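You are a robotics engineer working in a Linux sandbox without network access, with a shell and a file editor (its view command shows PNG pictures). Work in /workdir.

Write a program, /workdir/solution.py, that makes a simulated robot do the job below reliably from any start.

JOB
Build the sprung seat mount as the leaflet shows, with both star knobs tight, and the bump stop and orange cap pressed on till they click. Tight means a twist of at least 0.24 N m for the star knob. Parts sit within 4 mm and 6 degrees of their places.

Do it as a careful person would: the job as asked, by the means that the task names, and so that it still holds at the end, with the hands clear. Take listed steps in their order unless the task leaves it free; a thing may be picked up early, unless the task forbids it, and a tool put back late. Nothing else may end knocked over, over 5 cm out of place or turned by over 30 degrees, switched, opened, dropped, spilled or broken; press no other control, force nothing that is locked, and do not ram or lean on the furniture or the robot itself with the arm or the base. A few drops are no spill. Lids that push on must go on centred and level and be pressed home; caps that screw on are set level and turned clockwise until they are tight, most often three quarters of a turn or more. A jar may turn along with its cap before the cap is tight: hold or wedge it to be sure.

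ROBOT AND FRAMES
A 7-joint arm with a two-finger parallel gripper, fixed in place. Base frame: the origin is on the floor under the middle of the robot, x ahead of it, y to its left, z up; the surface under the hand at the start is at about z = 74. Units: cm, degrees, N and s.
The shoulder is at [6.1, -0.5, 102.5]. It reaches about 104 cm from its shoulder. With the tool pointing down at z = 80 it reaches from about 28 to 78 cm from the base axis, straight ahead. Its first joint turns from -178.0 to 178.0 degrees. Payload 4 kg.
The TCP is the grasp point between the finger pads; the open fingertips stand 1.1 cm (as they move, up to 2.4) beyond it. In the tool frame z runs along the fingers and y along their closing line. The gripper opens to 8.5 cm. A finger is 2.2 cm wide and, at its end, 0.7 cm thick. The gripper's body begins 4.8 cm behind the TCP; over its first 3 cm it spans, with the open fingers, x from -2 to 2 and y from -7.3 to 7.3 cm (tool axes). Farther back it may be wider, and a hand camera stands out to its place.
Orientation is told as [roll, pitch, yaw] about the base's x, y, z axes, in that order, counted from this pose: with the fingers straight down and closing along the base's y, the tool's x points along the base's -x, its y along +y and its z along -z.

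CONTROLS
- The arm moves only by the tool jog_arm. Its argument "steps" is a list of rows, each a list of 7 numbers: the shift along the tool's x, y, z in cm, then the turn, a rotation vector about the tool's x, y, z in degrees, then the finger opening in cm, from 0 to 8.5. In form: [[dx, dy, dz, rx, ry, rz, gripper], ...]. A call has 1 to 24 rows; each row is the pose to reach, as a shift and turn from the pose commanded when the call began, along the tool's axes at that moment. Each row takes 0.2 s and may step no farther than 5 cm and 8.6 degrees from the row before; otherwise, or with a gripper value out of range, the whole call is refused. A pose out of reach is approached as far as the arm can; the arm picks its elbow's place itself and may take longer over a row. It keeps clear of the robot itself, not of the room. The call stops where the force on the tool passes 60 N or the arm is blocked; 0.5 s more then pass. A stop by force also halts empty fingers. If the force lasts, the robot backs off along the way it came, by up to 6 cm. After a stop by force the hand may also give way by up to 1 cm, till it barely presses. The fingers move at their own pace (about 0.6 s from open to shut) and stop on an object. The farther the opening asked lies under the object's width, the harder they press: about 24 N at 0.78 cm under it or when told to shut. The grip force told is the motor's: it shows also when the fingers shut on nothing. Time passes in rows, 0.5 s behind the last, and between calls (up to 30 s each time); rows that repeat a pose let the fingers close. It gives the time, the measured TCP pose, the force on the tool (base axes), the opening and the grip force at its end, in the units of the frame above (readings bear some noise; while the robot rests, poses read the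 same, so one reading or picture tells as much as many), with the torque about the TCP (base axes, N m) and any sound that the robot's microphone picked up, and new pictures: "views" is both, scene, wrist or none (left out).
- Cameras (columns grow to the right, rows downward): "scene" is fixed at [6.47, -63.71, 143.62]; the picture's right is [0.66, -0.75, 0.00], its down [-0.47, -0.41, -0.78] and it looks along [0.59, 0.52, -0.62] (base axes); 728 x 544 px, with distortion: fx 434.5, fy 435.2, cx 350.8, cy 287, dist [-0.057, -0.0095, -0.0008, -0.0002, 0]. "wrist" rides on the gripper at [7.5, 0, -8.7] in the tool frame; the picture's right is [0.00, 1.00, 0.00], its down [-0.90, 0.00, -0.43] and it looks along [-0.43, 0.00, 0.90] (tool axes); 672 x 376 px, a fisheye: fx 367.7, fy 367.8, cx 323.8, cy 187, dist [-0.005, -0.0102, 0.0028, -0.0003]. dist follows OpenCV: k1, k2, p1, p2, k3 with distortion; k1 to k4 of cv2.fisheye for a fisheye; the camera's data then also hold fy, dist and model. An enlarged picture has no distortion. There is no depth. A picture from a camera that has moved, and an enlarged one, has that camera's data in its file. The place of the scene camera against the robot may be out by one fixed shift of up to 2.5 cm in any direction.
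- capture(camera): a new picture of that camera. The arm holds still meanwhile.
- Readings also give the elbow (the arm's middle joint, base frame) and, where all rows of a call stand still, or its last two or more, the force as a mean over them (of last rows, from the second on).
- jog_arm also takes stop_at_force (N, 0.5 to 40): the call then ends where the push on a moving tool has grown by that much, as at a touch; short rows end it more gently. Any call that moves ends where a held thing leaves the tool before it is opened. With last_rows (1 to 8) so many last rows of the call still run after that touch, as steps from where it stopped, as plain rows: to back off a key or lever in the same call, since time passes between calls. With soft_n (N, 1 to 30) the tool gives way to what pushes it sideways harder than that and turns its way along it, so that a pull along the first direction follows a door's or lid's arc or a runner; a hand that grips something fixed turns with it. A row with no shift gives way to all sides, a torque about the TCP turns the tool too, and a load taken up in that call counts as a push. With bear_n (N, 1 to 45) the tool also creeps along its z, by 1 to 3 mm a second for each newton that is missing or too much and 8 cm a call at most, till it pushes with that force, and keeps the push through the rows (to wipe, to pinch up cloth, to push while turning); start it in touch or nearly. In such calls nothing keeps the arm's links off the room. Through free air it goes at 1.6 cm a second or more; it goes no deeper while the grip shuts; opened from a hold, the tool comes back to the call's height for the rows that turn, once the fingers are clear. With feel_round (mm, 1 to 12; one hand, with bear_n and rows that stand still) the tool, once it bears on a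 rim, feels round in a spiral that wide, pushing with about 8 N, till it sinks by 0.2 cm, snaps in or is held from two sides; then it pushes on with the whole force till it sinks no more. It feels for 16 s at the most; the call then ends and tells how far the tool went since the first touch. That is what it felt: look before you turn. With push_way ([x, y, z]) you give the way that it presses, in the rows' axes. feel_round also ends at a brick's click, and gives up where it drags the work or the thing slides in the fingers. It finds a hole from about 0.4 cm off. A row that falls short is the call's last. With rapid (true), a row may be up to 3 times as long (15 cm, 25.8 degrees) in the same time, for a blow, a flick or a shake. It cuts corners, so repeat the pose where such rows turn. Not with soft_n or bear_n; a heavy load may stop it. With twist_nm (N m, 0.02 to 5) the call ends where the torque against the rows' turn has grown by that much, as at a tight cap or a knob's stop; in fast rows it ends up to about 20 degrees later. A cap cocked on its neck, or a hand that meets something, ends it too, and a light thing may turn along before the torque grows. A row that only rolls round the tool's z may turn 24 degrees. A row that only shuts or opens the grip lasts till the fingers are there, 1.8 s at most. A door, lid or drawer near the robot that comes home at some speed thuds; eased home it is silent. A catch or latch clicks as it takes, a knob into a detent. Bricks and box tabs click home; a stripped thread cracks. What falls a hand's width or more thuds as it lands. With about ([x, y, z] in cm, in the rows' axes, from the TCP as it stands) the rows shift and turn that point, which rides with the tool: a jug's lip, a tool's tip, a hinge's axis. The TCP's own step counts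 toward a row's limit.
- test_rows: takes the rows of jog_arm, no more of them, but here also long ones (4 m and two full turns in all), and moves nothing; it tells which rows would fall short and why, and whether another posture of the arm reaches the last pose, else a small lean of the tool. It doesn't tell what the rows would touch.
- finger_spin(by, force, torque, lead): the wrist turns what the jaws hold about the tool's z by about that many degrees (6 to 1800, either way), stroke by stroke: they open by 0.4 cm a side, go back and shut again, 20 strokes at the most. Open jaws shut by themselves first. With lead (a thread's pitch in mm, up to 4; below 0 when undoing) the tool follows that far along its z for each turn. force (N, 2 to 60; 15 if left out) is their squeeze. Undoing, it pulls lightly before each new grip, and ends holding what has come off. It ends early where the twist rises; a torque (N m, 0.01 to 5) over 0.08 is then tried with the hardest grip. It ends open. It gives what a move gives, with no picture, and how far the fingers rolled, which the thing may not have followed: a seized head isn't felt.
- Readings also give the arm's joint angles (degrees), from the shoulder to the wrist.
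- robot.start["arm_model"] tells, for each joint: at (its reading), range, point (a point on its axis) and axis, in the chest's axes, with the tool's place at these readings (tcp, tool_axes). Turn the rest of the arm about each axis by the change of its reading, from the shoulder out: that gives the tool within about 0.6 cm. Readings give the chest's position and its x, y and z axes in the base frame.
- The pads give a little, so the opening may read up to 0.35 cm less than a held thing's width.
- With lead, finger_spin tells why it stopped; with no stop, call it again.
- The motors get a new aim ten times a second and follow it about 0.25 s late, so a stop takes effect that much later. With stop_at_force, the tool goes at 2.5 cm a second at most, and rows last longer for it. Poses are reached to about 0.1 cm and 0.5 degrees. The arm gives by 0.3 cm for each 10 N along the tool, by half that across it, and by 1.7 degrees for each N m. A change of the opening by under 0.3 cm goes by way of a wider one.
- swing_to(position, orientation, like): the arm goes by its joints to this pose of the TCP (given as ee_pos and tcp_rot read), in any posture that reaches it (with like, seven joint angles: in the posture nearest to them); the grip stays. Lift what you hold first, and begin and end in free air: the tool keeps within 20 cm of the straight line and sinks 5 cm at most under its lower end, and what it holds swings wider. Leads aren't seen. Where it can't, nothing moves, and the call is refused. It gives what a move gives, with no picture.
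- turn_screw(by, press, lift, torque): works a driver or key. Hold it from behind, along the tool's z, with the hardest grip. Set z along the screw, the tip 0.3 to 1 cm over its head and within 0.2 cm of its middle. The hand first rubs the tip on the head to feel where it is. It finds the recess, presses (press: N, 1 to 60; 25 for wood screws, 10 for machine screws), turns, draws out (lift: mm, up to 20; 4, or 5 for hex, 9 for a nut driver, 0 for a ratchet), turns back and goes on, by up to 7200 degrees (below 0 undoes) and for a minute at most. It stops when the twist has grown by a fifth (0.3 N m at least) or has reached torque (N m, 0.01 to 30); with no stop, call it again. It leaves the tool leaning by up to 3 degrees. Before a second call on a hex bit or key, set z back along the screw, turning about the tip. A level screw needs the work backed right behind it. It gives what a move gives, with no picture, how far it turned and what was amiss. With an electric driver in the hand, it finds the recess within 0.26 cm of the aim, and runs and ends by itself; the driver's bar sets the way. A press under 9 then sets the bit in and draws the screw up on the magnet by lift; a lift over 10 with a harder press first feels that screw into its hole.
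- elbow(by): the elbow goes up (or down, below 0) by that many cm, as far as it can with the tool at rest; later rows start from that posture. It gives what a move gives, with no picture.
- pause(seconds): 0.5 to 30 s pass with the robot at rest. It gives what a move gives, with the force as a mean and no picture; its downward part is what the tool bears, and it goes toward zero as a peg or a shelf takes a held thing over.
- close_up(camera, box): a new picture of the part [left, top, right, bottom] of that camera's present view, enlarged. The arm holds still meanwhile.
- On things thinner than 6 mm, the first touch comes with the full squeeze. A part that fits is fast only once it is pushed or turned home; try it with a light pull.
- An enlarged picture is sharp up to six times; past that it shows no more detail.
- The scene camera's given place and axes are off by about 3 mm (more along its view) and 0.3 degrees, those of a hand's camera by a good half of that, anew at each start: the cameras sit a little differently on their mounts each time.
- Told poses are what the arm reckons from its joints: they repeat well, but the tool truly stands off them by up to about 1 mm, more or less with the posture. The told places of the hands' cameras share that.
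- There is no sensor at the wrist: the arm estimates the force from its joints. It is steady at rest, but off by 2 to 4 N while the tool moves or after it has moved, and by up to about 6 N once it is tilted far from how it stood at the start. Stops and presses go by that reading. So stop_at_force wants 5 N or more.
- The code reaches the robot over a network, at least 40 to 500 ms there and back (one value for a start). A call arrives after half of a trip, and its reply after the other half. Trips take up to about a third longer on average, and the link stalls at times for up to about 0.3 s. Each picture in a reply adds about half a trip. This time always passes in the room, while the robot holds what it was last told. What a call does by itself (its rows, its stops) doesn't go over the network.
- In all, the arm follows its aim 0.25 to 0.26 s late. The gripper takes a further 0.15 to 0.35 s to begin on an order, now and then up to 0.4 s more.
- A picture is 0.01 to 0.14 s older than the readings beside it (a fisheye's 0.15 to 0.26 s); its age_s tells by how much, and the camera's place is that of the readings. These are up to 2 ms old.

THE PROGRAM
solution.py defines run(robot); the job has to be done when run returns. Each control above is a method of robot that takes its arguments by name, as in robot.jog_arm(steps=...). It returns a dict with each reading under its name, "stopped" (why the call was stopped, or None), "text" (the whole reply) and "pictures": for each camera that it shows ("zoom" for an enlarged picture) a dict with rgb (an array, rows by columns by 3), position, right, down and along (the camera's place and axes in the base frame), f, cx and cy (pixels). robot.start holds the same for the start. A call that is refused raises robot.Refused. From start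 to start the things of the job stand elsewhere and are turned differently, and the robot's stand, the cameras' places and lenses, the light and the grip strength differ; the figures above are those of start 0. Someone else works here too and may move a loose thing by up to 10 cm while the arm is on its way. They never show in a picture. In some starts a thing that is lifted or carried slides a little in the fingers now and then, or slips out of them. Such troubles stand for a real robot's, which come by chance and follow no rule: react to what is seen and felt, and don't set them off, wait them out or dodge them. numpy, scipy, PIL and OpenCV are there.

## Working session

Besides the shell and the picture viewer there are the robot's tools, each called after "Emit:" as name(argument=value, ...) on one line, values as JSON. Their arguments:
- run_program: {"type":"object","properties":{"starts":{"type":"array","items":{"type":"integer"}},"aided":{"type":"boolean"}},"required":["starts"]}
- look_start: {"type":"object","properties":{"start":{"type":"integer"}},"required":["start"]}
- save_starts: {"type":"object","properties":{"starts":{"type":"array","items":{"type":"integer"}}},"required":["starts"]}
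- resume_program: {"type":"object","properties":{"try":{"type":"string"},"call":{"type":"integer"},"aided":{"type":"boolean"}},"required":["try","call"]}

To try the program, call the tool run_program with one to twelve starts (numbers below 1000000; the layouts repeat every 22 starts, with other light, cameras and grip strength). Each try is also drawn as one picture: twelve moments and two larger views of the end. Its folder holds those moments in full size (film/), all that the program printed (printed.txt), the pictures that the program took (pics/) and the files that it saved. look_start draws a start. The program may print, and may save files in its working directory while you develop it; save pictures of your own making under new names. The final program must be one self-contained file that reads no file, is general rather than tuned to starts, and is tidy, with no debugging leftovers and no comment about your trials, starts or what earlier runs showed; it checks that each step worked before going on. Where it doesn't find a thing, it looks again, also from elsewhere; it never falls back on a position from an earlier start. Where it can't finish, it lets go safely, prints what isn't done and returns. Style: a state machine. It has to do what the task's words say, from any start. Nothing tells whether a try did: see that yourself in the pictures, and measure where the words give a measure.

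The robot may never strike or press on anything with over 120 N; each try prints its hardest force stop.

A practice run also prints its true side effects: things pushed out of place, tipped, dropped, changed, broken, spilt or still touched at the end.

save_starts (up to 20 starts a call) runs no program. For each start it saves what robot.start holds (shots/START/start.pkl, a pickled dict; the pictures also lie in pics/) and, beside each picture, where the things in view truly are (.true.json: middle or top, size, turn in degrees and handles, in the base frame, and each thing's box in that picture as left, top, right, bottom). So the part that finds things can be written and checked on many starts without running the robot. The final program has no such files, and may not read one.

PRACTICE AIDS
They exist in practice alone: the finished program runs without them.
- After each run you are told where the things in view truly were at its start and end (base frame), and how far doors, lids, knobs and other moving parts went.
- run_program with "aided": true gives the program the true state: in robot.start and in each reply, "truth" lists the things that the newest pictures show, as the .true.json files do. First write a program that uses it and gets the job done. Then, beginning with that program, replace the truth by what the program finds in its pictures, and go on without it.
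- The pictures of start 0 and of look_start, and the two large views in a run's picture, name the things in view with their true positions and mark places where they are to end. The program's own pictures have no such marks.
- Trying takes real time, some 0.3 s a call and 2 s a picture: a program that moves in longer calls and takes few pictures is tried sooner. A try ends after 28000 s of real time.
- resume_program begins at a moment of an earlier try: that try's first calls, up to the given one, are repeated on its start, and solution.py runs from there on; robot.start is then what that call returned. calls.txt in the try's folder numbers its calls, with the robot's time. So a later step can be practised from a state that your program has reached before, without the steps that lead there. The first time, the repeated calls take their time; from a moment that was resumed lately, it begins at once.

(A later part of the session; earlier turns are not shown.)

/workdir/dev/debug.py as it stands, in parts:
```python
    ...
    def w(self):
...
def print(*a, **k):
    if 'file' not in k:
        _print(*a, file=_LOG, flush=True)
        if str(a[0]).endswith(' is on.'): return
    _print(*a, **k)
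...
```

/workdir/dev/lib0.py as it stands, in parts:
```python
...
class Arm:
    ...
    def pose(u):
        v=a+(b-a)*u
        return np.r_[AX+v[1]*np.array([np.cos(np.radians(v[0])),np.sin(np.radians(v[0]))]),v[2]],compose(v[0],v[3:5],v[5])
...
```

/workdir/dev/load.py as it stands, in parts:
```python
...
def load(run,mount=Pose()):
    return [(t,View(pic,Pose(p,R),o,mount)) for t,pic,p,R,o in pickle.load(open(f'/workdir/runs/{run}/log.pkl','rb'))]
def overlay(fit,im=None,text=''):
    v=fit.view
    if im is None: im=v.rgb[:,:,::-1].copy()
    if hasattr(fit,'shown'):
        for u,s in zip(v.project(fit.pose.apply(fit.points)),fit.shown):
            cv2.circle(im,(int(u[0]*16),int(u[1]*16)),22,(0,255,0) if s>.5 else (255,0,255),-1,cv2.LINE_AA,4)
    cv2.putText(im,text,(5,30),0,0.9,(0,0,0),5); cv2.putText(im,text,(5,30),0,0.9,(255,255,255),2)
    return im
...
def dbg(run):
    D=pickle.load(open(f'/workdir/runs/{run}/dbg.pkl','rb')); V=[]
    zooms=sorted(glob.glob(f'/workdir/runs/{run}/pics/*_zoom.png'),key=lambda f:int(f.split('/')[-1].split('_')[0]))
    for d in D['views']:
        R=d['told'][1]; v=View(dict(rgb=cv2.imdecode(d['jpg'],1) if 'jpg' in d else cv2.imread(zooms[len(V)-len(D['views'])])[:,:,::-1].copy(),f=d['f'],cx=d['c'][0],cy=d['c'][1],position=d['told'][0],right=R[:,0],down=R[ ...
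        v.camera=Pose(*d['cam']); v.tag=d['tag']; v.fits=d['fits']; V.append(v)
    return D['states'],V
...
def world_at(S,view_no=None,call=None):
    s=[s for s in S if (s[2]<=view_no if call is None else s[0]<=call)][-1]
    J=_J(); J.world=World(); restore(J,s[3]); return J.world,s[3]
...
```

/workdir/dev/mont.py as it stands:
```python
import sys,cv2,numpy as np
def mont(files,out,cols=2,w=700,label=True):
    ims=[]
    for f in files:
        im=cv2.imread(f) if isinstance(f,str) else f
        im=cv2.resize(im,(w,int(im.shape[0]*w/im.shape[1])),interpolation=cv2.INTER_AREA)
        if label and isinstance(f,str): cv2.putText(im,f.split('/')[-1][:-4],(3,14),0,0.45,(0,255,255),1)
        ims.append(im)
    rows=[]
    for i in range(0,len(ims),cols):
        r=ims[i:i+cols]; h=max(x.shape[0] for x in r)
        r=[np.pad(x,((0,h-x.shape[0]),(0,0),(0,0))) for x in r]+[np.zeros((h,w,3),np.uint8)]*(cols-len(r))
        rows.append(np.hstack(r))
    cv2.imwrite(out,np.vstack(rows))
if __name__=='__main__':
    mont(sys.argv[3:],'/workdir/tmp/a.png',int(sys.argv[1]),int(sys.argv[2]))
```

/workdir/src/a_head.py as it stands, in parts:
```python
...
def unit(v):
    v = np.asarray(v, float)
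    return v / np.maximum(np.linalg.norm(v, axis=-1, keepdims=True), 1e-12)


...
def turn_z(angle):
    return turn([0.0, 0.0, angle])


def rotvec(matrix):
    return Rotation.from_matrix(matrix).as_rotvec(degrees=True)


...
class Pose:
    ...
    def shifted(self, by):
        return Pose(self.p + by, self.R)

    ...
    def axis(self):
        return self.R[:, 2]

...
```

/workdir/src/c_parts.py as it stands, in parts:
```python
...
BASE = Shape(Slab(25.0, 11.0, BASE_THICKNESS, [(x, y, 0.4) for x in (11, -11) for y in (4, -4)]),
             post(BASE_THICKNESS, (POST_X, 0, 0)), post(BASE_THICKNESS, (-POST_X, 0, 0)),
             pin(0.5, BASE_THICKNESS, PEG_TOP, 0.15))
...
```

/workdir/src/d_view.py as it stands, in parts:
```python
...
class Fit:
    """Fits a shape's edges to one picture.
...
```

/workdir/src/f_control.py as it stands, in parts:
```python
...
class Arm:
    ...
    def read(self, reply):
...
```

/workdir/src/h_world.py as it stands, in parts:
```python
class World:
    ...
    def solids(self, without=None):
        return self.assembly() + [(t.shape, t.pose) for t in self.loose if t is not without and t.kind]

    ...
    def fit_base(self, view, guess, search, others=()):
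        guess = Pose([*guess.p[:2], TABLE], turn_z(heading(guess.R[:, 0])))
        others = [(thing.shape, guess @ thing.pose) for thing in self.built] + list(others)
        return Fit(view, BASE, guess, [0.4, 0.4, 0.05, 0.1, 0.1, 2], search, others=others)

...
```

```bash
cd /workdir; L=runs/035_start1005/log.txt; sed -n '/== calibrate/,/== choose/p' $L | head -40 | cut -c1-200; grep -n "fit_base\|fit_on_pin\|is on\|== carry\|== tighten\|== verify" $L | cut -c1-170 | head -150
```

```text
== calibrate #16 spring seat try 0
   #17 t47 travel<calibrate p[53.37 -5.72 97.79] F[ 0.3 -0.  -0.3] op8.51 g0 q3 3 q7 -112
   picture 6 #18 calibrate f672
   fit_base [53.6  -4.48 73.93] 177.96 sup 0.41 framed 1.00 seen 1.00 ev 123
   #19 t52 travel<calibrate p[55.32 -4.64 97.83] F[ 0.  -0.7  0.4] op8.51 g0 q3 -23 q7 -10
   picture 7 #20 calibrate f689
   fit_base [54.04 -4.76 73.91] 178.59 sup 0.52 framed 1.00 seen 1.00 ev 40
   #21 t57 travel<calibrate p[53.35 -3.12 97.84] F[ 0.4 -0.8 -0.6] op8.51 g0 q3 -53 q7 88
   picture 8 #22 calibrate f672
   fit_base [54.04 -4.26 73.93] 178.49 sup 0.48 framed 1.00 seen 1.00 ev 254
   cpu 0.8
== choose #22 spring seat try 0
19:   fit_base [53.88 -4.54 73.84] 178.55 sup 0.62 framed 1.00 seen 1.00 ev 168
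20:   fit_base [53.84 -4.21 73.97] 175.83 sup 0.34 framed 1.00 seen 1.00 ev 28
21:   fit_base [53.88 -4.54 73.84] 178.57 sup 0.62 framed 1.00 seen 1.00 ev 166
22:   fit_base [53.75 -4.18 73.99] 170.90 sup 0.27 framed 1.00 seen 1.00 ev -23
23:   fit_base [53.8  -5.23 73.98] -177.41 sup 0.36 framed 1.00 seen 1.00 ev 15
24:   fit_base [53.88 -4.54 73.84] 178.56 sup 0.61 framed 1.00 seen 1.00 ev 160
45:   fit_base [53.6  -4.48 73.93] 177.96 sup 0.41 framed 1.00 seen 1.00 ev 123
48:   fit_base [54.04 -4.76 73.91] 178.59 sup 0.52 framed 1.00 seen 1.00 ev 40
51:   fit_base [54.04 -4.26 73.93] 178.49 sup 0.48 framed 1.00 seen 1.00 ev 254
58:   fit_base [54.26 -4.46 73.99] 178.46 sup 0.39 framed 0.37 seen 0.37 ev 51
88:== carry #35 spring seat try 1
92:   fit_base [54.07 -4.55 73.79] 178.74 sup 0.45 framed 1.00 seen 1.00 ev 137
93:   fit_base [54.3  -4.53 73.86] 178.24 sup 0.52 framed 1.00 seen 1.00 ev 113
94:   fit_base [54.29 -4.51 73.88] 178.11 sup 0.51 framed 1.00 seen 1.00 ev 133
95:   fit_base [54.04 -4.06 73.94] 175.35 sup 0.38 framed 1.00 seen 1.00 ev 86
96:   fit_base [54.31 -4.57 73.83] 178.44 sup 0.53 framed 1.00 seen 1.00 ev 143
97:   fit_base [53.98 -4.48 74.05] 169.94 sup 0.25 framed 1.00 seen 1.00 ev -44
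98:   fit_base [54.27 -4.29 73.91] -174.67 sup 0.28 framed 1.00 seen 1.00 ev -48
99:   fit_base [54.3  -4.53 73.86] 178.25 sup 0.52 framed 1.00 seen 1.00 ev 116
116:== verify #46 spring seat try 1
119:   fit_on_pin spring seat at[8.   0.1  0.26] axis[0. 0. 1.] sup 0.94 agr 0.94 seen 0.68 ev 168
121:The spring seat is on.
128:   fit_base [54.3  -4.45 74.  ] 178.46 sup 0.53 framed 0.07 seen 0.07 ev 20
151:== carry #60 spring seat try 1
155:   fit_base [54.27 -4.55 73.94] 179.19 sup 0.47 framed 1.00 seen 0.97 ev 115
156:   fit_base [54.27 -4.55 73.94] 179.19 sup 0.47 framed 1.00 seen 0.97 ev 115
157:   fit_base [54.26 -4.55 73.94] 179.19 sup 0.46 framed 1.00 seen 0.97 ev 126
158:   fit_base [54.28 -4.42 73.9 ] 178.31 sup 0.47 framed 1.00 seen 0.97 ev 143
159:   fit_base [54.31 -5.06 73.96] -177.61 sup 0.36 framed 1.00 seen 0.97 ev -0
160:   fit_base [54.48 -4.68 73.97] 172.57 sup 0.25 framed 1.00 seen 0.96 ev -64
161:   fit_base [54.5  -4.54 74.01] -172.47 sup 0.29 framed 1.00 seen 0.96 ev -36
162:   fit_base [54.28 -4.42 73.91] 178.31 sup 0.47 framed 1.00 seen 0.97 ev 137
179:== verify #71 spring seat try 1
182:   fit_on_pin spring seat at[-8.02  0.09  0.23] axis[0. 0. 1.] sup 0.93 agr 0.93 seen 0.68 ev 163
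184:The spring seat is on.
191:   fit_base [54.35 -4.49 73.99] 178.74 sup 0.47 framed 0.51 seen 0.48 ev 90
192:   fit_base [54.13 -3.98 73.92] 179.19 sup 0.65 framed 0.52 seen 0.48 ev 181
218:== carry #85 bump stop try 1
222:   fit_base [54.03 -3.98 73.98] 179.87 sup 0.20 framed 1.00 seen 0.95 ev -81
223:   fit_base [53.99 -4.66 73.94] 179.62 sup 0.47 framed 1.00 seen 0.95 ev 131
224:   fit_base [54.62 -4.74 73.95] 177.08 sup 0.40 framed 1.00 seen 0.94 ev 59
225:   fit_base [54.17 -4.03 73.97] 174.33 sup 0.31 framed 1.00 seen 0.93 ev -7
226:   fit_base [53.99 -4.66 73.94] 179.61 sup 0.46 framed 1.00 seen 0.94 ev 117
227:   fit_base [54.29 -4.55 73.99] 169.92 sup 0.23 framed 1.00 seen 0.95 ev -82
228:   fit_base [53.58 -5.4  74.01] -176.63 sup 0.22 framed 0.98 seen 0.90 ev -35
229:   fit_base [53.99 -4.66 73.94] 179.61 sup 0.46 framed 1.00 seen 0.95 ev 116
251:== verify #100 bump stop try 1
254:   fit_on_pin bump stop at[-0.18  0.01  0.6 ] axis[ 0.01 -0.01  1.  ] sup 0.38 agr 0.38 seen 0.93 ev 50
258:   fit_base [53.92 -4.68 73.91] 179.25 sup 0.47 framed 0.95 seen 0.89 ev 125
259:   fit_base [53.9  -4.68 73.96] 179.31 sup 0.46 framed 0.95 seen 0.89 ev 112
260:   fit_base [54.49 -4.77 73.96] 177.73 sup 0.41 framed 0.95 seen 0.90 ev 69
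261:   fit_base [54.3  -4.13 74.  ] 173.93 sup 0.32 framed 0.87 seen 0.81 ev -10
262:   fit_base [53.92 -4.68 73.91] 179.25 sup 0.47 framed 0.95 seen 0.89 ev 138
263:   fit_base [54.1 -3.2 73.9] 168.47 sup 0.28 framed 0.98 seen 0.91 ev -27
264:   fit_base [54.38 -4.08 74.01] -177.15 sup 0.32 framed 0.92 seen 0.86 ev -7
265:   fit_base [53.92 -4.68 73.91] 179.25 sup 0.47 framed 0.95 seen 0.90 ev 120
267:   fit_on_pin bump stop at[-0.04  0.03  0.62] axis[-0.02 -0.01  1.  ] sup 0.39 agr 0.39 seen 0.94 ev 50
271:   fit_base [53.91 -4.83 74.02] 178.87 sup 0.42 framed 1.00 seen 0.94 ev 148
272:   fit_base [54.56 -4.57 73.87] 179.54 sup 0.44 framed 0.97 seen 0.91 ev 86
273:   fit_base [53.95 -4.63 73.96] 177.78 sup 0.49 framed 1.00 seen 0.94 ev 117
274:   fit_base [54.42 -5.24 74.  ] 174.43 sup 0.36 framed 1.00 seen 0.94 ev 18
275:   fit_base [54.58 -4.56 73.89] 179.61 sup 0.43 framed 0.97 seen 0.91 ev 74
276:   fit_base [53.18 -5.44 74.  ] 170.60 sup 0.29 framed 1.00 seen 0.93 ev -43
277:   fit_base [54.33 -3.83 73.95] -175.67 sup 0.33 framed 0.93 seen 0.87 ev -18
278:   fit_base [53.96 -4.62 73.96] 177.81 sup 0.49 framed 1.00 seen 0.95 ev 124
280:   fit_on_pin bump stop at[0.07 0.03 0.68] axis[-0.03 -0.01  1.  ] sup 0.34 agr 0.34 seen 0.94 ev 41
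293:   fit_base [53.99 -4.55 73.9 ] 178.33 sup 0.45 framed 1.00 seen 0.93 ev 158
294:   fit_base [54.19 -4.75 73.98] 178.55 sup 0.46 framed 0.99 seen 0.94 ev 139
295:   fit_base [54.48 -4.77 73.83] 177.75 sup 0.46 framed 0.99 seen 0.94 ev 106
296:   fit_base [54.15 -4.1  74.  ] 174.37 sup 0.35 framed 0.98 seen 0.92 ev 6
297:   fit_base [53.93 -4.68 74.01] 179.27 sup 0.49 framed 1.00 seen 0.94 ev 130
298:   fit_base [54.28 -3.17 73.97] 168.69 sup 0.20 framed 0.99 seen 0.92 ev -67
299:   fit_base [54.39 -3.99 73.97] -176.51 sup 0.29 framed 0.99 seen 0.92 ev -20
300:   fit_base [53.93 -4.69 74.01] 179.26 sup 0.49 framed 1.00 seen 0.95 ev 117
304:   fit_base [53.93 -4.82 74.03] 178.85 sup 0.46 framed 1.00 seen 0.94 ev 180
305:   fit_base [54.27 -4.56 73.93] 178.71 sup 0.48 framed 1.00 seen 0.94 ev 154
306:   fit_base [53.93 -4.63 74.04] 177.63 sup 0.47 framed 1.00 seen 0.95 ev 120
307:   fit_base [54.6  -5.23 73.95] 174.89 sup 0.37 framed 1.00 seen 0.94 ev 20
308:   fit_base [54.57 -4.57 73.89] 179.50 sup 0.46 framed 1.00 seen 0.93 ev 106
309:   fit_base [52.96 -5.35 74.03] 170.16 sup 0.28 framed 1.00 seen 0.93 ev -39
310:   fit_base [54.43 -3.93 73.98] -176.24 sup 0.30 framed 0.97 seen 0.91 ev -11
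311:   fit_base [53.94 -4.63 74.  ] 177.68 sup 0.48 framed 1.00 seen 0.95 ev 138
315:   fit_base [53.95 -4.6  73.92] 178.30 sup 0.45 framed 1.00 seen 0.95 ev 206
316:   fit_base [54.5  -4.72 73.89] 177.96 sup 0.53 framed 1.00 seen 0.94 ev 160
317:   fit_base [53.96 -4.6  73.91] 178.36 sup 0.46 framed 1.00 seen 0.94 ev 214
318:   fit_base [53.91 -4.12 73.95] 174.87 sup 0.38 framed 1.00 seen 0.94 ev 39
319:   fit_base [54.03 -4.79 73.85] 179.54 sup 0.51 framed 1.00 seen 0.94 ev 177
320:   fit_base [54.01 -3.53 73.95] 170.59 sup 0.30 framed 1.00 seen 0.95 ev 1
321:   fit_base [53.89 -5.36 73.99] -176.19 sup 0.31 framed 1.00 seen 0.96 ev -3
322:   fit_base [54.5  -4.72 73.9 ] 177.96 sup 0.54 framed 1.00 seen 0.93 ev 160
348:== carry #126 bump stop try 2
352:   fit_base [54.4  -4.81 73.94] 178.09 sup 0.37 framed 0.76 seen 0.64 ev 22
353:   fit_base [54.36 -4.81 73.97] 178.15 sup 0.39 framed 0.75 seen 0.64 ev 31
354:   fit_base [54.25 -4.8  73.99] 178.29 sup 0.39 framed 0.76 seen 0.67 ev 50
355:   fit_base [54.28 -4.18 74.02] 173.99 sup 0.33 framed 0.84 seen 0.74 ev -12
356:   fit_base [53.95 -4.72 73.9 ] 179.10 sup 0.42 framed 0.75 seen 0.64 ev 33
357:   fit_base [54.33 -4.63 73.98] 170.53 sup 0.23 framed 0.84 seen 0.76 ev -57
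358:   fit_base [54.51 -4.41 74.  ] -175.52 sup 0.30 framed 0.66 seen 0.54 ev -26
359:   fit_base [54.26 -4.8  74.  ] 178.25 sup 0.39 framed 0.76 seen 0.66 ev 49
362:   fit_base [54.37 -4.79 73.9 ] 178.23 sup 0.62 framed 1.00 seen 0.95 ev 191
363:   fit_base [54.35 -4.78 73.89] 178.29 sup 0.61 framed 1.00 seen 0.95 ev 180
365:== carry_again #130 bump stop try 2
368:== carry #130 bump stop try 3
372:   fit_base [54.29 -4.81 74.02] 178.19 sup 0.36 framed 0.75 seen 0.65 ev 47
373:   fit_base [54.29 -4.81 74.02] 178.19 sup 0.36 framed 0.75 seen 0.65 ev 47
374:   fit_base [54.12 -4.78 73.93] 178.76 sup 0.50 framed 0.76 seen 0.66 ev 54
375:   fit_base [54.19 -4.17 74.  ] 174.24 sup 0.38 framed 0.84 seen 0.75 ev 14
376:   fit_base [53.97 -4.73 73.9 ] 179.12 sup 0.49 framed 0.76 seen 0.64 ev 68
377:   fit_base [54.33 -4.65 74.  ] 170.56 sup 0.27 framed 0.85 seen 0.78 ev -38
378:   fit_base [54.53 -4.42 74.01] -175.55 sup 0.33 framed 0.65 seen 0.53 ev -10
379:   fit_base [53.96 -4.73 73.93] 179.13 sup 0.47 framed 0.76 seen 0.66 ev 59
398:== verify #142 bump stop try 3
401:   fit_on_pin bump stop at[-0.16  0.05  0.15] axis[ 0. -0.  1.] sup 0.72 agr 0.90 seen 0.91 ev 143
403:The bump stop is on.
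410:   fit_base [54.13 -4.71 73.95] 179.75 sup 0.49 framed 0.86 seen 0.70 ev 118
411:   fit_base [54.28 -4.55 73.81] 178.44 sup 0.52 framed 0.86 seen 0.69 ev 166
412:   fit_base [54.38 -4.57 73.89] 176.49 sup 0.56 framed 0.86 seen 0.69 ev 147
413:   fit_base [54.38 -4.57 73.89] 176.48 sup 0.56 framed 0.86 seen 0.70 ev 143
414:   fit_base [54.42 -4.26 73.91] 178.57 sup 0.61 framed 0.86 seen 0.69 ev 229
415:   fit_base [54.71 -4.14 74.  ] 170.80 sup 0.37 framed 0.85 seen 0.70 ev 20
416:   fit_base [54.39 -3.6  73.93] -176.83 sup 0.43 framed 0.86 seen 0.69 ev 34
417:   fit_base [54.43 -4.26 73.91] 178.57 sup 0.60 framed 0.86 seen 0.70 ev 225
441:== carry #156 coil spring try 1
445:   fit_base [54.32 -4.6  73.88] 178.69 sup 0.65 framed 0.77 seen 0.62 ev 156
446:   fit_base [54.32 -4.62 73.87] 178.57 sup 0.67 framed 0.77 seen 0.62 ev 162
463:== verify #167 coil spring try 1
466:   fit_on_pin coil spring at[8.12 0.11 1.31] axis[-0.  0.  1.] sup 0.98 agr 0.98 seen 0.92 ev 108
468:The coil spring is on.
475:   fit_base [54.25 -4.73 74.  ] 178.53 sup 0.50 framed 0.65 seen 0.44 ev 90
476:   fit_base [54.32 -4.1  73.95] 178.71 sup 0.71 framed 0.66 seen 0.44 ev 201
499:== carry #181 coil spring try 1
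503:   fit_base [54.36 -3.93 73.96] 179.03 sup 0.21 framed 0.87 seen 0.60 ev -40
504:   fit_base [54.29 -4.71 73.93] 179.06 sup 0.61 framed 0.82 seen 0.56 ev 96
521:== verify #192 coil spring try 1
524:   fit_on_pin coil spring at[-7.99 -0.02  1.43] axis[0.01 0.01 1.  ] sup 0.88 agr 0.88 seen 0.88 ev 80
526:The coil spring is on.
533:   fit_base [54.35 -4.5  74.  ] 178.52 sup 0.50 framed 0.40 seen 0.23 ev 60
559:== carry #206 guide bush try 1
563:   fit_base [54.19 -4.76 73.94] 178.55 sup 0.62 framed 0.54 seen 0.43 ev 90
564:   fit_base [54.19 -4.75 73.95] 178.57 sup 0.62 framed 0.54 seen 0.43 ev 88
581:== verify #217 guide bush try 1
584:   fit_on_pin guide bush at[ 8.2  -0.04  7.07] axis[ 0. -0.  1.] sup 0.99 agr 0.99 seen 0.64 ev 115
586:The guide bush is on.
593:   fit_base [54.19 -4.76 74.  ] 178.55 sup 0.00 framed 0.00 seen 0.00 ev 0
616:== carry #231 guide bush try 1
620:   fit_base [54.07 -4.82 73.95] 178.91 sup 0.60 framed 0.71 seen 0.56 ev 113
621:   fit_base [54.07 -4.82 73.95] 178.91 sup 0.60 framed 0.71 seen 0.56 ev 113
638:== verify #242 guide bush try 1
641:   fit_on_pin guide bush at[-8.03 -0.03  7.61] axis[-0.  0.  1.] sup 0.43 agr 0.49 seen 0.75 ev 32
645:   fit_base [54.15 -4.76 73.92] 178.72 sup 0.46 framed 0.81 seen 0.59 ev 105
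```

```bash
cd /workdir; grep -h "   calibrate \[" runs/0[23]*/log.txt | cut -c1-90 | sort -u | head -70; for r in runs/0[23]*; do if [ -f $r/log.txt ] && grep -q "== calibrate" $r/log.txt && ! grep -q "   calibrate \[" $r/log.txt; then echo NOCAL $r; fi; done
cat > tmp/t11.py <<'E'
exec(open('/workdir/dev/load.py').read())
S,V=dbg('035_start1005'); w,_=world_at(S,6)
ims=[]
for n in (6,7,8):
    v=V[n]; others=[p for p in w.solids() if p[0] is not BASE]
    rough=w.fit_base(v,w.base,1.0,others)
    for spread,search in (([0.3,0.3,0.3,1,1,1],0),([0.5,0.5,0.8,1,1,1],0.8)):
        f=Fit(v,BASE,rough.pose,spread,search,others=others)
        print(n,f.pose.p,rotvec(f.pose.R@turn_z(-178.5)),f.support,f.evidence)
        ims.append(overlay(f,text=f'{n} {f.support:.2f}'))
    for dz in (-1.2,-0.8,-0.4,0,0.4,0.8):
        away=unit(rough.pose.p-v.camera.p)
        f=Fit(v,BASE,rough.pose.shifted(-away*dz),[0.3,0.3,0.3,1,1,1],0.8,others=others)
        print('   ',dz,f.pose.p,rotvec(f.pose.R@turn_z(-178.5)),round(f.support,2),round(f.evidence))
mont(ims,'/workdir/tmp/a.png',2,700)
E
python tmp/t11.py
```

```text
   calibrate [(array([ 0.  ,  0.17, -0.23]), array([ 0.18,  0.04, -0.08])), (array([44.68,
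   calibrate [(array([ 0.01, -0.07, -0.11]), array([0.12, 0.09, 0.12])), (array([52.22, 26
   calibrate [(array([ 0.03, -0.  , -0.16]), array([ 0.04,  0.06, -0.05])), (array([48.22,
   calibrate [(array([ 0.03, -0.11, -0.22]), array([0.05, 0.04, 0.12])), (array([56.07, 24
   calibrate [(array([ 0.04,  0.  , -0.16]), array([0.05, 0.04, 0.02])), (array([48.22, 31
   calibrate [(array([ 0.04,  0.05, -0.35]), array([-0.14, -0.14,  0.05])), (array([49.17,
   calibrate [(array([ 0.04, -0.01, -0.15]), array([0.05, 0.04, 0.01])), (array([48.22, 31
   calibrate [(array([ 0.04, -0.03, -0.29]), array([-0.08, -0.  ,  0.  ])), (array([48.25,
   calibrate [(array([ 0.05,  0.  , -0.29]), array([ 0.04,  0.02, -0.02])), (array([47.16,
   calibrate [(array([ 0.05,  0.04, -0.11]), array([ 0.19, -0.04, -0.04])), (array([53.97,
   calibrate [(array([ 0.05,  0.04, -0.11]), array([ 0.19, -0.05, -0.03])), (array([53.97,
   calibrate [(array([ 0.05,  0.09, -0.15]), array([0.09, 0.14, 0.06])), (array([52.07, 34
   calibrate [(array([ 0.06,  0.02, -0.29]), array([ 0.05,  0.  , -0.  ])), (array([47.16,
   calibrate [(array([ 0.06, -0.06,  0.1 ]), array([ 0.03, -0.06, -0.16])), (array([44.83,
   calibrate [(array([ 0.06, -0.19, -0.11]), array([-0.07,  0.05,  0.01])), (array([44.76,
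   calibrate [(array([ 0.07, -0.11, -0.16]), array([-0.23,  0.02,  0.07])), (array([57.24,
   calibrate [(array([ 0.07, -0.18, -0.1 ]), array([-0.06,  0.04, -0.01])), (array([44.78,
   calibrate [(array([ 0.08,  0.06, -0.17]), array([-0.1 ,  0.03, -0.08])), (array([49.22,
   calibrate [(array([ 0.08, -0.  ,  0.05]), array([ 0.01,  0.12, -0.06])), (array([52.66,
   calibrate [(array([ 0.08, -0.03,  0.07]), array([ 0.05, -0.11, -0.04])), (array([44.84,
   calibrate [(array([ 0.09,  0.1 , -0.07]), array([ 0.23,  0.09, -0.03])), (array([53.68,
   calibrate [(array([ 0.1 ,  0.1 , -0.03]), array([0.25, 0.06, 0.01])), (array([53.68, 33
   calibrate [(array([ 0.1 , -0.04, -0.18]), array([-0.06,  0.03, -0.04])), (array([43.39,
   calibrate [(array([ 0.1 , -0.1 , -0.14]), array([0.1 , 0.03, 0.  ])), (array([51.86, 32
   calibrate [(array([ 0.16, -0.04, -0.06]), array([-0.02,  0.06,  0.08])), (array([53.7 ,
   calibrate [(array([ 0.25, -0.14, -0.23]), array([-0.07,  0.14, -0.06])), (array([57.19,
   calibrate [(array([ 0.25, -0.14, -0.23]), array([-0.09,  0.12, -0.01])), (array([57.18,
   calibrate [(array([ 0.26, -0.13, -0.24]), array([-0.09,  0.12, -0.03])), (array([57.19,
   calibrate [(array([-0.  ,  0.11,  0.2 ]), array([-0.04, -0.07,  0.07])), (array([54.09,
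   calibrate [(array([-0.  , -0.08,  0.28]), array([ 0.07, -0.13,  0.15])), (array([49.74,
   calibrate [(array([-0.  , -0.18, -0.16]), array([ 0.07,  0.1 , -0.07])), (array([44.77,
   calibrate [(array([-0.01,  0.07,  0.04]), array([-0.01,  0.01,  0.04])), (array([49.26,
   calibrate [(array([-0.01,  0.11,  0.19]), array([-0.06,  0.  , -0.01])), (array([54.1 ,
   calibrate [(array([-0.01,  0.15,  0.03]), array([-0.08,  0.1 ,  0.06])), (array([43.49,
   calibrate [(array([-0.01, -0.04, -0.11]), array([-0.01,  0.1 , -0.  ])), (array([47.14,
   calibrate [(array([-0.02,  0.11,  0.19]), array([-0.06,  0.02, -0.06])), (array([54.1 ,
   calibrate [(array([-0.02,  0.13,  0.  ]), array([-0.1 ,  0.08,  0.13])), (array([43.46,
   calibrate [(array([-0.02, -0.02, -0.03]), array([-0.12, -0.08,  0.04])), (array([53.69,
   calibrate [(array([-0.03,  0.03, -0.03]), array([-0.03,  0.06,  0.06])), (array([49.79,
   calibrate [(array([-0.03, -0.02, -0.01]), array([-0.11, -0.07,  0.  ])), (array([53.69,
   calibrate [(array([-0.03, -0.03, -0.02]), array([-0.12, -0.06, -0.02])), (array([53.69,
   calibrate [(array([-0.04, -0.04, -0.12]), array([-0.07,  0.15,  0.07])), (array([49.17,
   calibrate [(array([-0.04, -0.06, -0.07]), array([ 0.07, -0.12,  0.02])), (array([49.81,
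   calibrate [(array([-0.04, -0.06, -0.08]), array([ 0.06, -0.08, -0.03])), (array([49.83,
   calibrate [(array([-0.04, -0.08, -0.08]), array([ 0.06, -0.1 , -0.04])), (array([49.82,
   calibrate [(array([-0.05,  0.06,  0.1 ]), array([0.04, 0.  , 0.08])), (array([50.32, -9
   calibrate [(array([-0.05, -0.09, -0.06]), array([ 0.06, -0.09, -0.01])), (array([49.82,
   calibrate [(array([-0.07,  0.1 ,  0.1 ]), array([ 0.02, -0.06,  0.02])), (array([ 54.86
   calibrate [(array([-0.07,  0.11,  0.22]), array([-0.16,  0.03,  0.05])), (array([43.79,
   calibrate [(array([-0.07,  0.12,  0.11]), array([ 0.02, -0.07, -0.01])), (array([ 54.87
   calibrate [(array([-0.09,  0.06, -0.1 ]), array([-0.03,  0.12,  0.11])), (array([51.91,
   calibrate [(array([-0.09, -0.09,  0.1 ]), array([0.11, 0.17, 0.14])), (array([49.79, -2
   calibrate [(array([-0.09, -0.09,  0.11]), array([0.12, 0.18, 0.13])), (array([49.78, -2
   calibrate [(array([-0.1 ,  0.13,  0.05]), array([-0.24, -0.13,  0.16])), (array([49.19,
   calibrate [(array([-0.12,  0.08,  0.09]), array([-0.08,  0.07,  0.  ])), (array([ 54.88
   calibrate [(array([-0.14, -0.04, -0.15]), array([-0.11, -0.07, -0.04])), (array([44.87,
   calibrate [(array([-0.15,  0.11, -0.01]), array([-0.04,  0.09,  0.11])), (array([53.96,
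   calibrate [(array([-0.26, -0.14, -0.1 ]), array([ 0.09, -0.06,  0.11])), (array([52.32,
   calibrate [(array([0.01, 0.03, 0.09]), array([-0.24,  0.13, -0.08])), (array([56.06, 24
   calibrate [(array([0.01, 0.13, 0.07]), array([-0.09, -0.09,  0.14])), (array([50.11, -9
   calibrate [(array([0.02, 0.2 , 0.03]), array([-0.14,  0.08,  0.03])), (array([49.12, -4
   calibrate [(array([0.03, 0.2 , 0.02]), array([-0.14,  0.06,  0.05])), (array([49.12, -4
   calibrate [(array([0.03, 0.21, 0.02]), array([-0.12,  0.08,  0.07])), (array([49.13, -4
   calibrate [(array([0.04, 0.19, 0.04]), array([-0.14,  0.05,  0.03])), (array([49.12, -4
   calibrate [(array([0.05, 0.03, 0.23]), array([ 0.02, -0.07, -0.02])), (array([43.62, 35
   calibrate [(array([0.05, 0.05, 0.18]), array([ 0.03, -0.03, -0.07])), (array([43.63, 35
   calibrate [(array([0.06, 0.03, 0.14]), array([ 0.01,  0.2 , -0.06])), (array([52.07, 34
   calibrate [(array([0.06, 0.15, 0.14]), array([-0.15,  0.12,  0.03])), (array([43.87, 36
   calibrate [(array([0.07, 0.03, 0.14]), array([0.  , 0.17, 0.01])), (array([52.07, 34.67
   calibrate [(array([0.08, 0.02, 0.16]), array([-0.  ,  0.15,  0.04])), (array([52.06, 34
NOCAL runs/035_start1005
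6 [53.926 -4.381 73.3  ] [0.056 0.113 0.132] 0.8131915926933289 464.6174047589302
6 [53.926 -4.38  73.295] [0.058 0.113 0.132] 0.8102080225944519 457.2927557229996
    -1.2 [53.926 -4.378 73.289] [0.066 0.108 0.126] 0.8 474
    -0.8 [53.926 -4.379 73.291] [0.065 0.11  0.127] 0.8 462
    -0.4 [53.926 -4.38  73.296] [0.06  0.113 0.129] 0.81 461
    0 [53.926 -4.381 73.3  ] [0.056 0.113 0.132] 0.81 465
    0.4 [53.796 -4.426 73.532] [0.141 0.284 0.113] 0.48 201
    0.8 [53.65  -4.471 74.442] [0.286 0.445 0.02 ] 0.38 133
7 [54.02  -4.784 73.321] [-0.08   0.093  0.088] 0.8525702953338623 396.0
7 [54.019 -4.784 73.315] [-0.079  0.098  0.088] 0.8516004085540771 397.5
    -1.2 [54.019 -4.784 73.312] [-0.079  0.1    0.089] 0.85 402
    -0.8 [54.019 -4.784 73.313] [-0.078  0.099  0.089] 0.85 394
    -0.4 [54.02  -4.784 73.319] [-0.079  0.094  0.088] 0.85 398
    0 [54.021 -4.784 73.321] [-0.079  0.091  0.089] 0.85 398
    0.4 [54.021 -4.784 73.324] [-0.08   0.09   0.088] 0.85 400
    0.8 [53.884 -4.787 74.482] [-0.181  1.013  0.094] 0.47 120
8 [54.076 -4.28  73.867] [ 0.316 -0.07   0.043] 0.49301227927207947 273.02454298734665
8 [54.147 -4.321 73.741] [ 0.19  -0.132 -0.151] 0.4720398783683777 203.69035202264786
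    -1.2 [54.354 -4.558 73.308] [ 0.015 -0.144  0.142] 0.78 441
    -0.8 [54.354 -4.557 73.31 ] [ 0.014 -0.145  0.141] 0.78 433
    -0.4 [54.354 -4.557 73.313] [ 0.017 -0.142  0.143] 0.78 427
    0 [54.076 -4.28  73.867] [ 0.316 -0.07   0.043] 0.49 273
    0.4 [54.059 -4.267 73.903] [ 0.325 -0.078  0.058] 0.49 253
    0.8 [53.96  -4.205 74.078] [ 0.232 -0.263  0.115] 0.45 212
```

View /workdir/tmp/a.png

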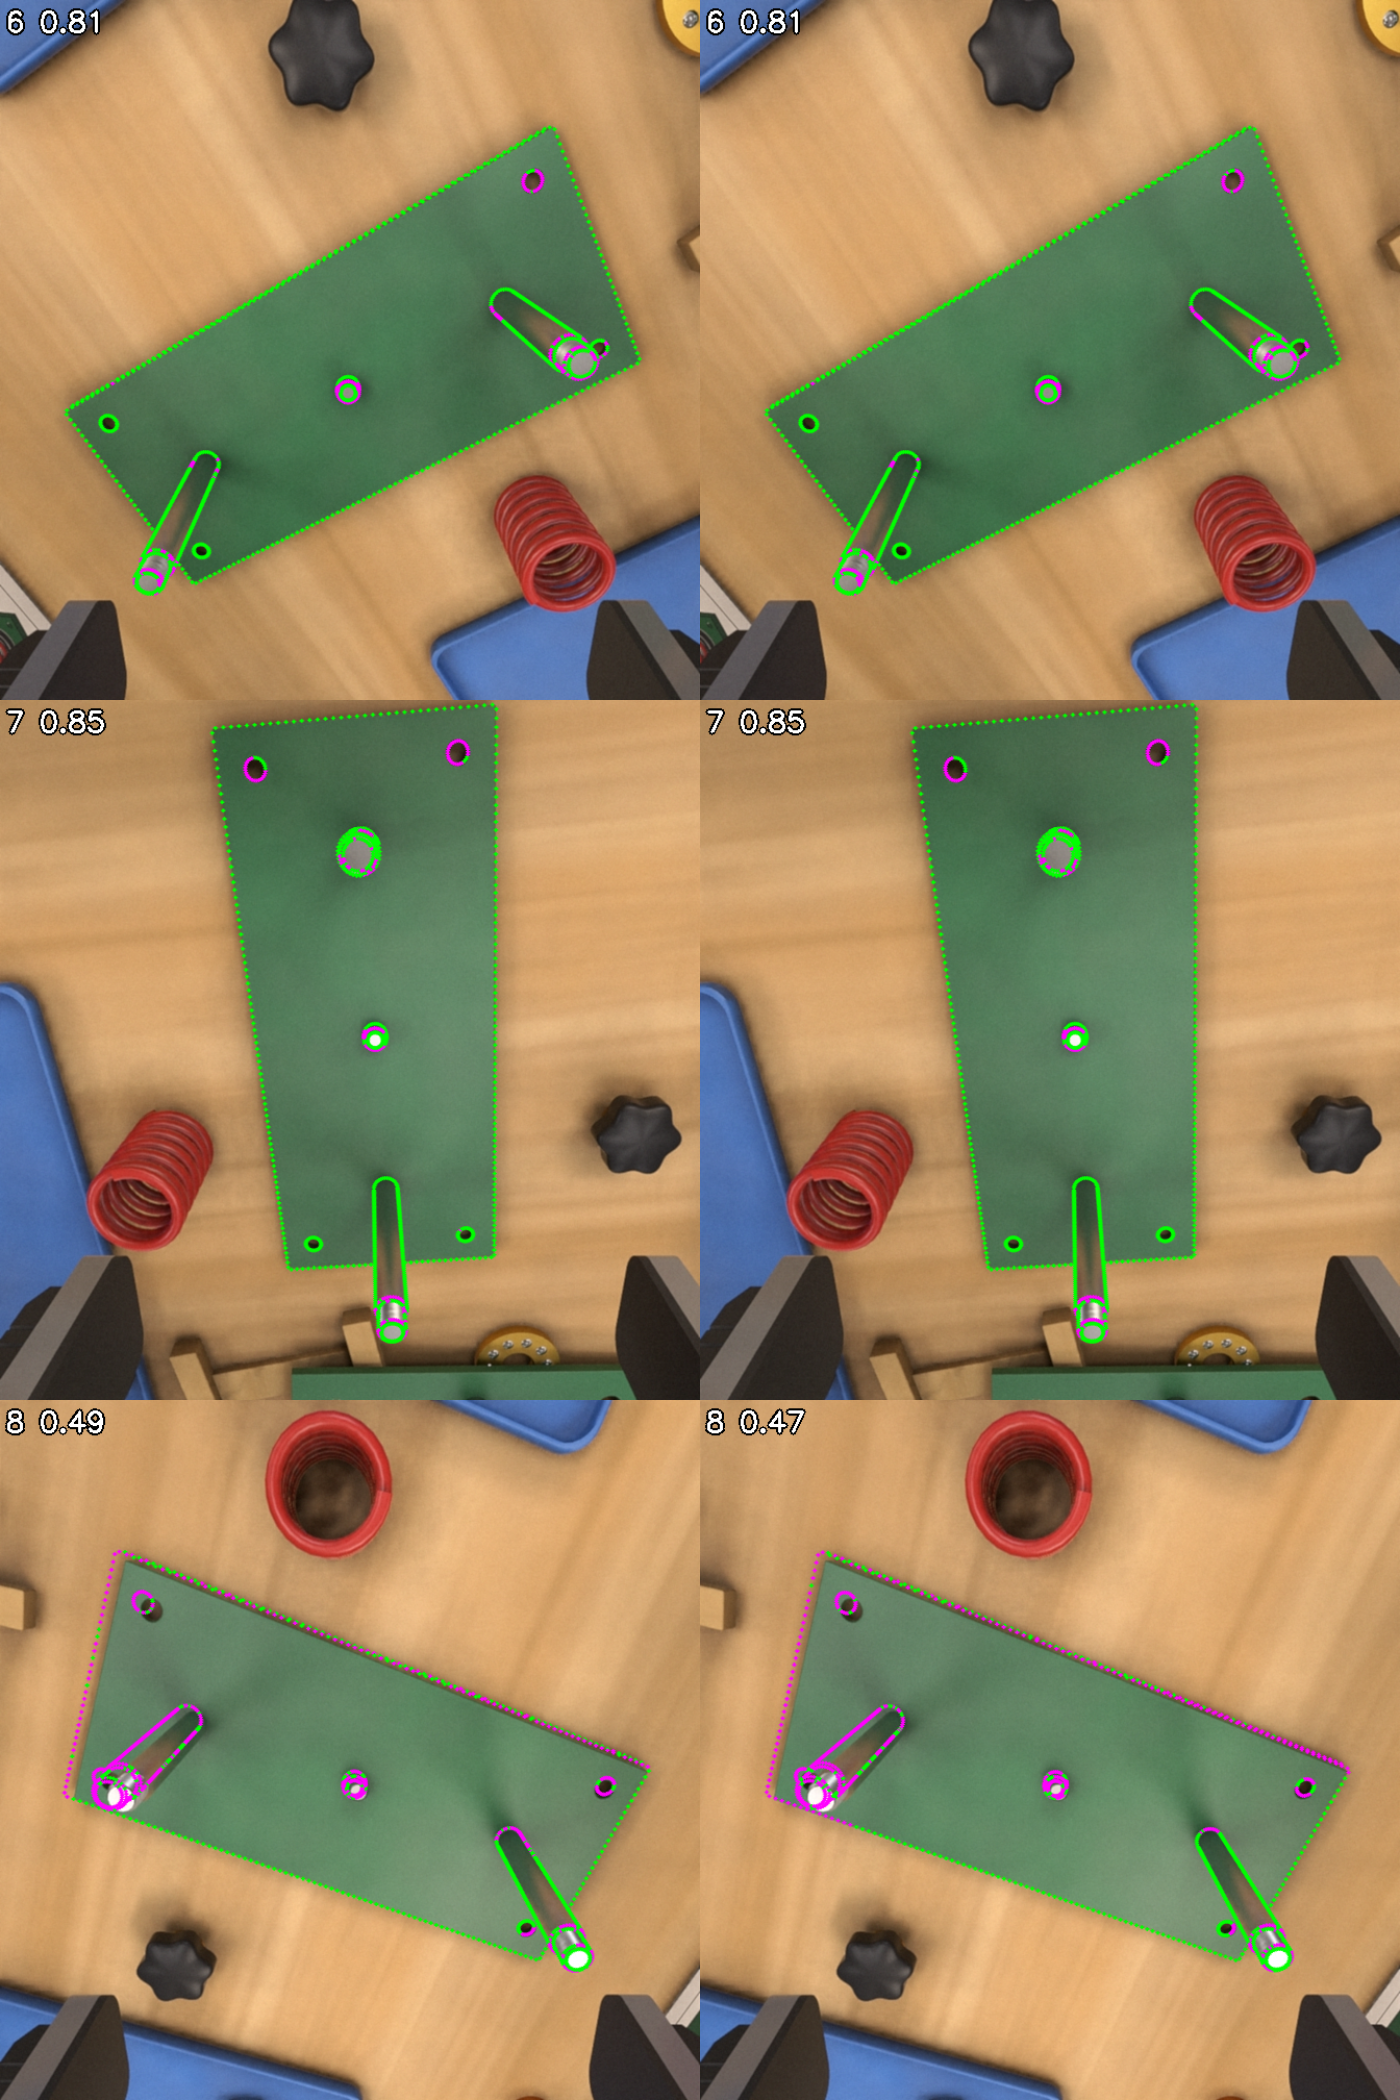

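```bash
cd /workdir; cat > tmp/t12.py <<'E'
import glob,re,numpy as np
Z={'spring seat':0.8,'guide bush':None,'rebound buffer':None,'bearing race':None,'ball cage':None,'seat flange':None,'orange cap':None,'bump stop':0.8}
rows=[]
for f in sorted(glob.glob('/workdir/runs/0[23]*/log.txt')):
    t=open(f).read(); m=re.search(r'   calibrate \[\(array\(\[(.*?)\]\), array\(\[(.*?)\]\)\), \(array\(\[(.*?)\]',t)
    if not m: continue
    mount=[float(x) for x in m[1].split(',')]; base=[float(x) for x in m[3].split(',')]
    d={}
    for k,at,sup in re.findall(r'fit_on_pin (.*?) at\[(.*?)\] axis.*? sup ([\d.]+)',t):
        if float(sup)>0.75: d.setdefault(k,[]).append(float(at.split()[2]))
    rows.append((f,mount[2],base[2],{k:np.median(v) for k,v in d.items()}))
mz=np.array([r[1] for r in rows]); print(len(rows),mz.std(), np.polyfit(mz,[r[2] for r in rows],1))
for k in list(Z)+['star knob','bridge plate']:
    a=np.array([(r[1],r[3][k]) for r in rows if k in r[3]])
    if len(a)<8: continue
    a=a[np.abs(a[:,1]-np.median(a[:,1]))<0.4]
    c=np.polyfit(a[:,0],a[:,1],1); print(k,len(a),c.round(3),(a[:,1]-np.polyval(c,a[:,0])).std().round(3))
E
python tmp/t12.py; grep -n "fit_on_pin\|fit_load" runs/035_start1005/log.txt | cut -c1-130 | head -60
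```

```text
71 0.14623557801345466 [ 0.61829389 73.99254091]
spring seat 65 [0.185 0.797] 0.027
guide bush 50 [0.266 7.633] 0.035
rebound buffer 35 [ 0.292 10.017] 0.038
bearing race 31 [ 0.307 10.037] 0.03
ball cage 26 [ 0.257 10.722] 0.048
seat flange 26 [ 0.32  11.699] 0.026
orange cap 26 [ 0.369 13.757] 0.043
bump stop 28 [0.18  0.831] 0.042
star knob 32 [ 0.268 11.558] 0.127
bridge plate 37 [0.152 9.335] 0.03
86:   fit_load spring seat at[-0.04  0.23  3.89] axis[ 0.  0. -1.] sup 0.90 agr 0.90 seen 0.89 ev 176
101:   fit_load spring seat at[-0.06  0.17  3.85] axis[ 0.  0. -1.] sup 0.87 agr 0.87 seen 0.91 ev 182
110:   fit_load spring seat at[-0.04  0.17  3.84] axis[-0.  0. -1.] sup 0.73 agr 0.77 seen 0.91 ev 145
119:   fit_on_pin spring seat at[8.   0.1  0.26] axis[0. 0. 1.] sup 0.94 agr 0.94 seen 0.68 ev 168
149:   fit_load spring seat at[-0.04  0.23  3.82] axis[ 0. -0. -1.] sup 0.91 agr 0.91 seen 0.89 ev 173
164:   fit_load spring seat at[-0.02  0.18  3.8 ] axis[ 0. -0. -1.] sup 0.85 agr 0.87 seen 0.91 ev 171
173:   fit_load spring seat at[0.   0.2  3.81] axis[-0. -0. -1.] sup 0.77 agr 0.77 seen 0.91 ev 154
182:   fit_on_pin spring seat at[-8.02  0.09  0.23] axis[0. 0. 1.] sup 0.93 agr 0.93 seen 0.68 ev 163
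216:   fit_load bump stop at[0.04 0.22 3.05] axis[-0.   -0.01 -1.  ] sup 0.63 agr 0.89 seen 0.95 ev 121
231:   fit_load bump stop at[0.01 0.16 3.07] axis[ 0. -0. -1.] sup 0.57 agr 0.84 seen 0.96 ev 111
254:   fit_on_pin bump stop at[-0.18  0.01  0.6 ] axis[ 0.01 -0.01  1.  ] sup 0.38 agr 0.38 seen 0.93 ev 50
267:   fit_on_pin bump stop at[-0.04  0.03  0.62] axis[-0.02 -0.01  1.  ] sup 0.39 agr 0.39 seen 0.94 ev 50
280:   fit_on_pin bump stop at[0.07 0.03 0.68] axis[-0.03 -0.01  1.  ] sup 0.34 agr 0.34 seen 0.94 ev 41
346:   fit_load bump stop at[0.06 0.14 3.05] axis[-0.01  0.   -1.  ] sup 0.65 agr 0.85 seen 0.96 ev 119
381:   fit_load bump stop at[0.01 0.14 3.05] axis[-0.01  0.   -1.  ] sup 0.61 agr 0.82 seen 0.96 ev 122
401:   fit_on_pin bump stop at[-0.16  0.05  0.15] axis[ 0. -0.  1.] sup 0.72 agr 0.90 seen 0.91 ev 143
439:   fit_load coil spring at[0.  0.2 7.4] axis[-0.03 -0.01 -1.  ] sup 0.94 agr 0.94 seen 0.91 ev 100
448:   fit_load coil spring at[0.   0.21 7.41] axis[-0.03 -0.01 -1.  ] sup 0.95 agr 0.95 seen 0.91 ev 108
457:   fit_load coil spring at[0.02 0.14 7.35] axis[-0.02 -0.01 -1.  ] sup 0.87 agr 0.87 seen 0.92 ev 94
466:   fit_on_pin coil spring at[8.12 0.11 1.31] axis[-0.  0.  1.] sup 0.98 agr 0.98 seen 0.92 ev 108
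497:   fit_load coil spring at[-0.09  0.26  7.53] axis[-0.02 -0.02 -1.  ] sup 0.95 agr 0.95 seen 0.91 ev 106
506:   fit_load coil spring at[-0.08  0.15  7.61] axis[-0.02 -0.01 -1.  ] sup 0.92 agr 0.92 seen 0.93 ev 94
515:   fit_load coil spring at[-0.04  0.14  7.48] axis[-0.01 -0.   -1.  ] sup 0.84 agr 0.84 seen 0.97 ev 90
524:   fit_on_pin coil spring at[-7.99 -0.02  1.43] axis[0.01 0.01 1.  ] sup 0.88 agr 0.88 seen 0.88 ev 80
557:   fit_load guide bush at[-0.6   0.18  2.98] axis[-0.1   0.   -0.99] sup 0.93 agr 0.93 seen 0.94 ev 115
566:   fit_load guide bush at[-0.68  0.16  2.96] axis[-0.1   0.   -0.99] sup 0.94 agr 0.94 seen 0.94 ev 114
575:   fit_load guide bush at[-0.66  0.15  2.95] axis[-0.1   0.   -0.99] sup 0.83 agr 0.83 seen 0.94 ev 102
584:   fit_on_pin guide bush at[ 8.2  -0.04  7.07] axis[ 0. -0.  1.] sup 0.99 agr 0.99 seen 0.64 ev 115
614:   fit_load guide bush at[-0.01  0.19  2.78] axis[ 0.   -0.02 -1.  ] sup 0.91 agr 0.91 seen 0.95 ev 109
623:   fit_load guide bush at[-0.05  0.16  2.75] axis[ 0.   -0.02 -1.  ] sup 0.92 agr 0.92 seen 0.97 ev 116
632:   fit_load guide bush at[-0.01  0.18  2.78] axis[ 0.   -0.02 -1.  ] sup 0.78 agr 0.80 seen 0.95 ev 105
641:   fit_on_pin guide bush at[-8.03 -0.03  7.61] axis[-0.  0.  1.] sup 0.43 agr 0.49 seen 0.75 ev 32
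654:   fit_on_pin guide bush at[-8.12 -0.06  7.02] axis[0. 0. 1.] sup 0.97 agr 0.97 seen 0.74 ev 106
690:   fit_load bridge plate at[0.42 0.18 4.15] axis[-0.1  -0.   -0.99] sup 0.94 agr 0.94 seen 0.83 ev 274
731:   fit_load bridge plate at[0.44 0.2  4.16] axis[-0.1  -0.   -0.99] sup 0.93 agr 0.93 seen 0.83 ev 273
740:   fit_load bridge plate at[0.46 0.18 4.16] axis[-0.1   0.   -0.99] sup 0.90 agr 0.90 seen 0.83 ev 264
749:   fit_on_pin bridge plate at[-0.21  0.07  8.8 ] axis[0. 0. 1.] sup 0.93 agr 0.93 seen 0.92 ev 299
782:   fit_load rebound buffer at[0.07 0.17 3.01] axis[-0. -0. -1.] sup 0.96 agr 0.96 seen 0.92 ev 118
797:   fit_load rebound buffer at[0.11 0.14 2.98] axis[ 0. -0. -1.] sup 0.96 agr 0.96 seen 0.94 ev 117
806:   fit_load rebound buffer at[0.1  0.17 2.99] axis[-0. -0. -1.] sup 0.92 agr 0.92 seen 0.93 ev 117
815:   fit_on_pin rebound buffer at[8.05 0.05 9.43] axis[0. 0. 1.] sup 1.00 agr 1.00 seen 0.71 ev 99
846:   fit_load rebound buffer at[0.38 0.23 3.05] axis[ 0.01  0.   -1.  ] sup 0.97 agr 0.97 seen 0.92 ev 120
855:   fit_load rebound buffer at[0.4  0.19 3.04] axis[ 0.01 -0.   -1.  ] sup 0.96 agr 0.96 seen 0.93 ev 127
864:   fit_load rebound buffer at[0.39 0.19 3.01] axis[ 0.01  0.   -1.  ] sup 0.94 agr 0.94 seen 0.93 ev 112
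873:   fit_on_pin rebound buffer at[-8.06 -0.01  9.35] axis[ 0. -0.  1.] sup 0.98 agr 0.98 seen 0.71 ev 96
913:   fit_load star knob at[-0.04  0.18  3.28] axis[ 0.    0.01 -1.  ] sup 0.95 agr 0.95 seen 0.77 ev 57
949:   fit_load star knob at[0.08 0.19 3.29] axis[ 0.    0.01 -1.  ] sup 0.94 agr 0.94 seen 0.77 ev 56
976:   fit_on_pin star knob at[ 8.03  0.04 11.7 ] axis[ 0.01 -0.01  1.  ] sup 0.37 agr 0.37 seen 1.00 ev 18
982:   fit_on_pin star knob at[ 8.    0.13 12.04] axis[0.   0.01 1.  ] sup 0.46 agr 0.46 seen 1.00 ev 26
995:   fit_on_pin star knob at[ 8.09  0.04 11.77] axis[0. 0. 1.] sup 0.40 agr 0.40 seen 1.00 ev 21
1008:   fit_on_pin star knob at[ 8.1  -0.02 11.67] axis[0.01 0.01 1.  ] sup 0.37 agr 0.37 seen 1.00 ev 16
1042:   fit_load star knob at[0.03 0.15 3.39] axis[ 0.1  -0.01 -0.99] sup 0.89 agr 0.89 seen 0.87 ev 52
1058:   fit_load star knob at[-0.02  0.18  3.56] axis[ 0.1  -0.01 -1.  ] sup 0.86 agr 0.86 seen 0.88 ev 51
1111:   fit_load star knob at[0.02 0.24 3.53] axis[ 0.07 -0.01 -1.  ] sup 0.82 agr 0.82 seen 0.86 ev 52
1138:   fit_load star knob at[0.06 0.23 3.52] axis[ 0.07 -0.   -1.  ] sup 0.83 agr 0.83 seen 0.85 ev 51
```

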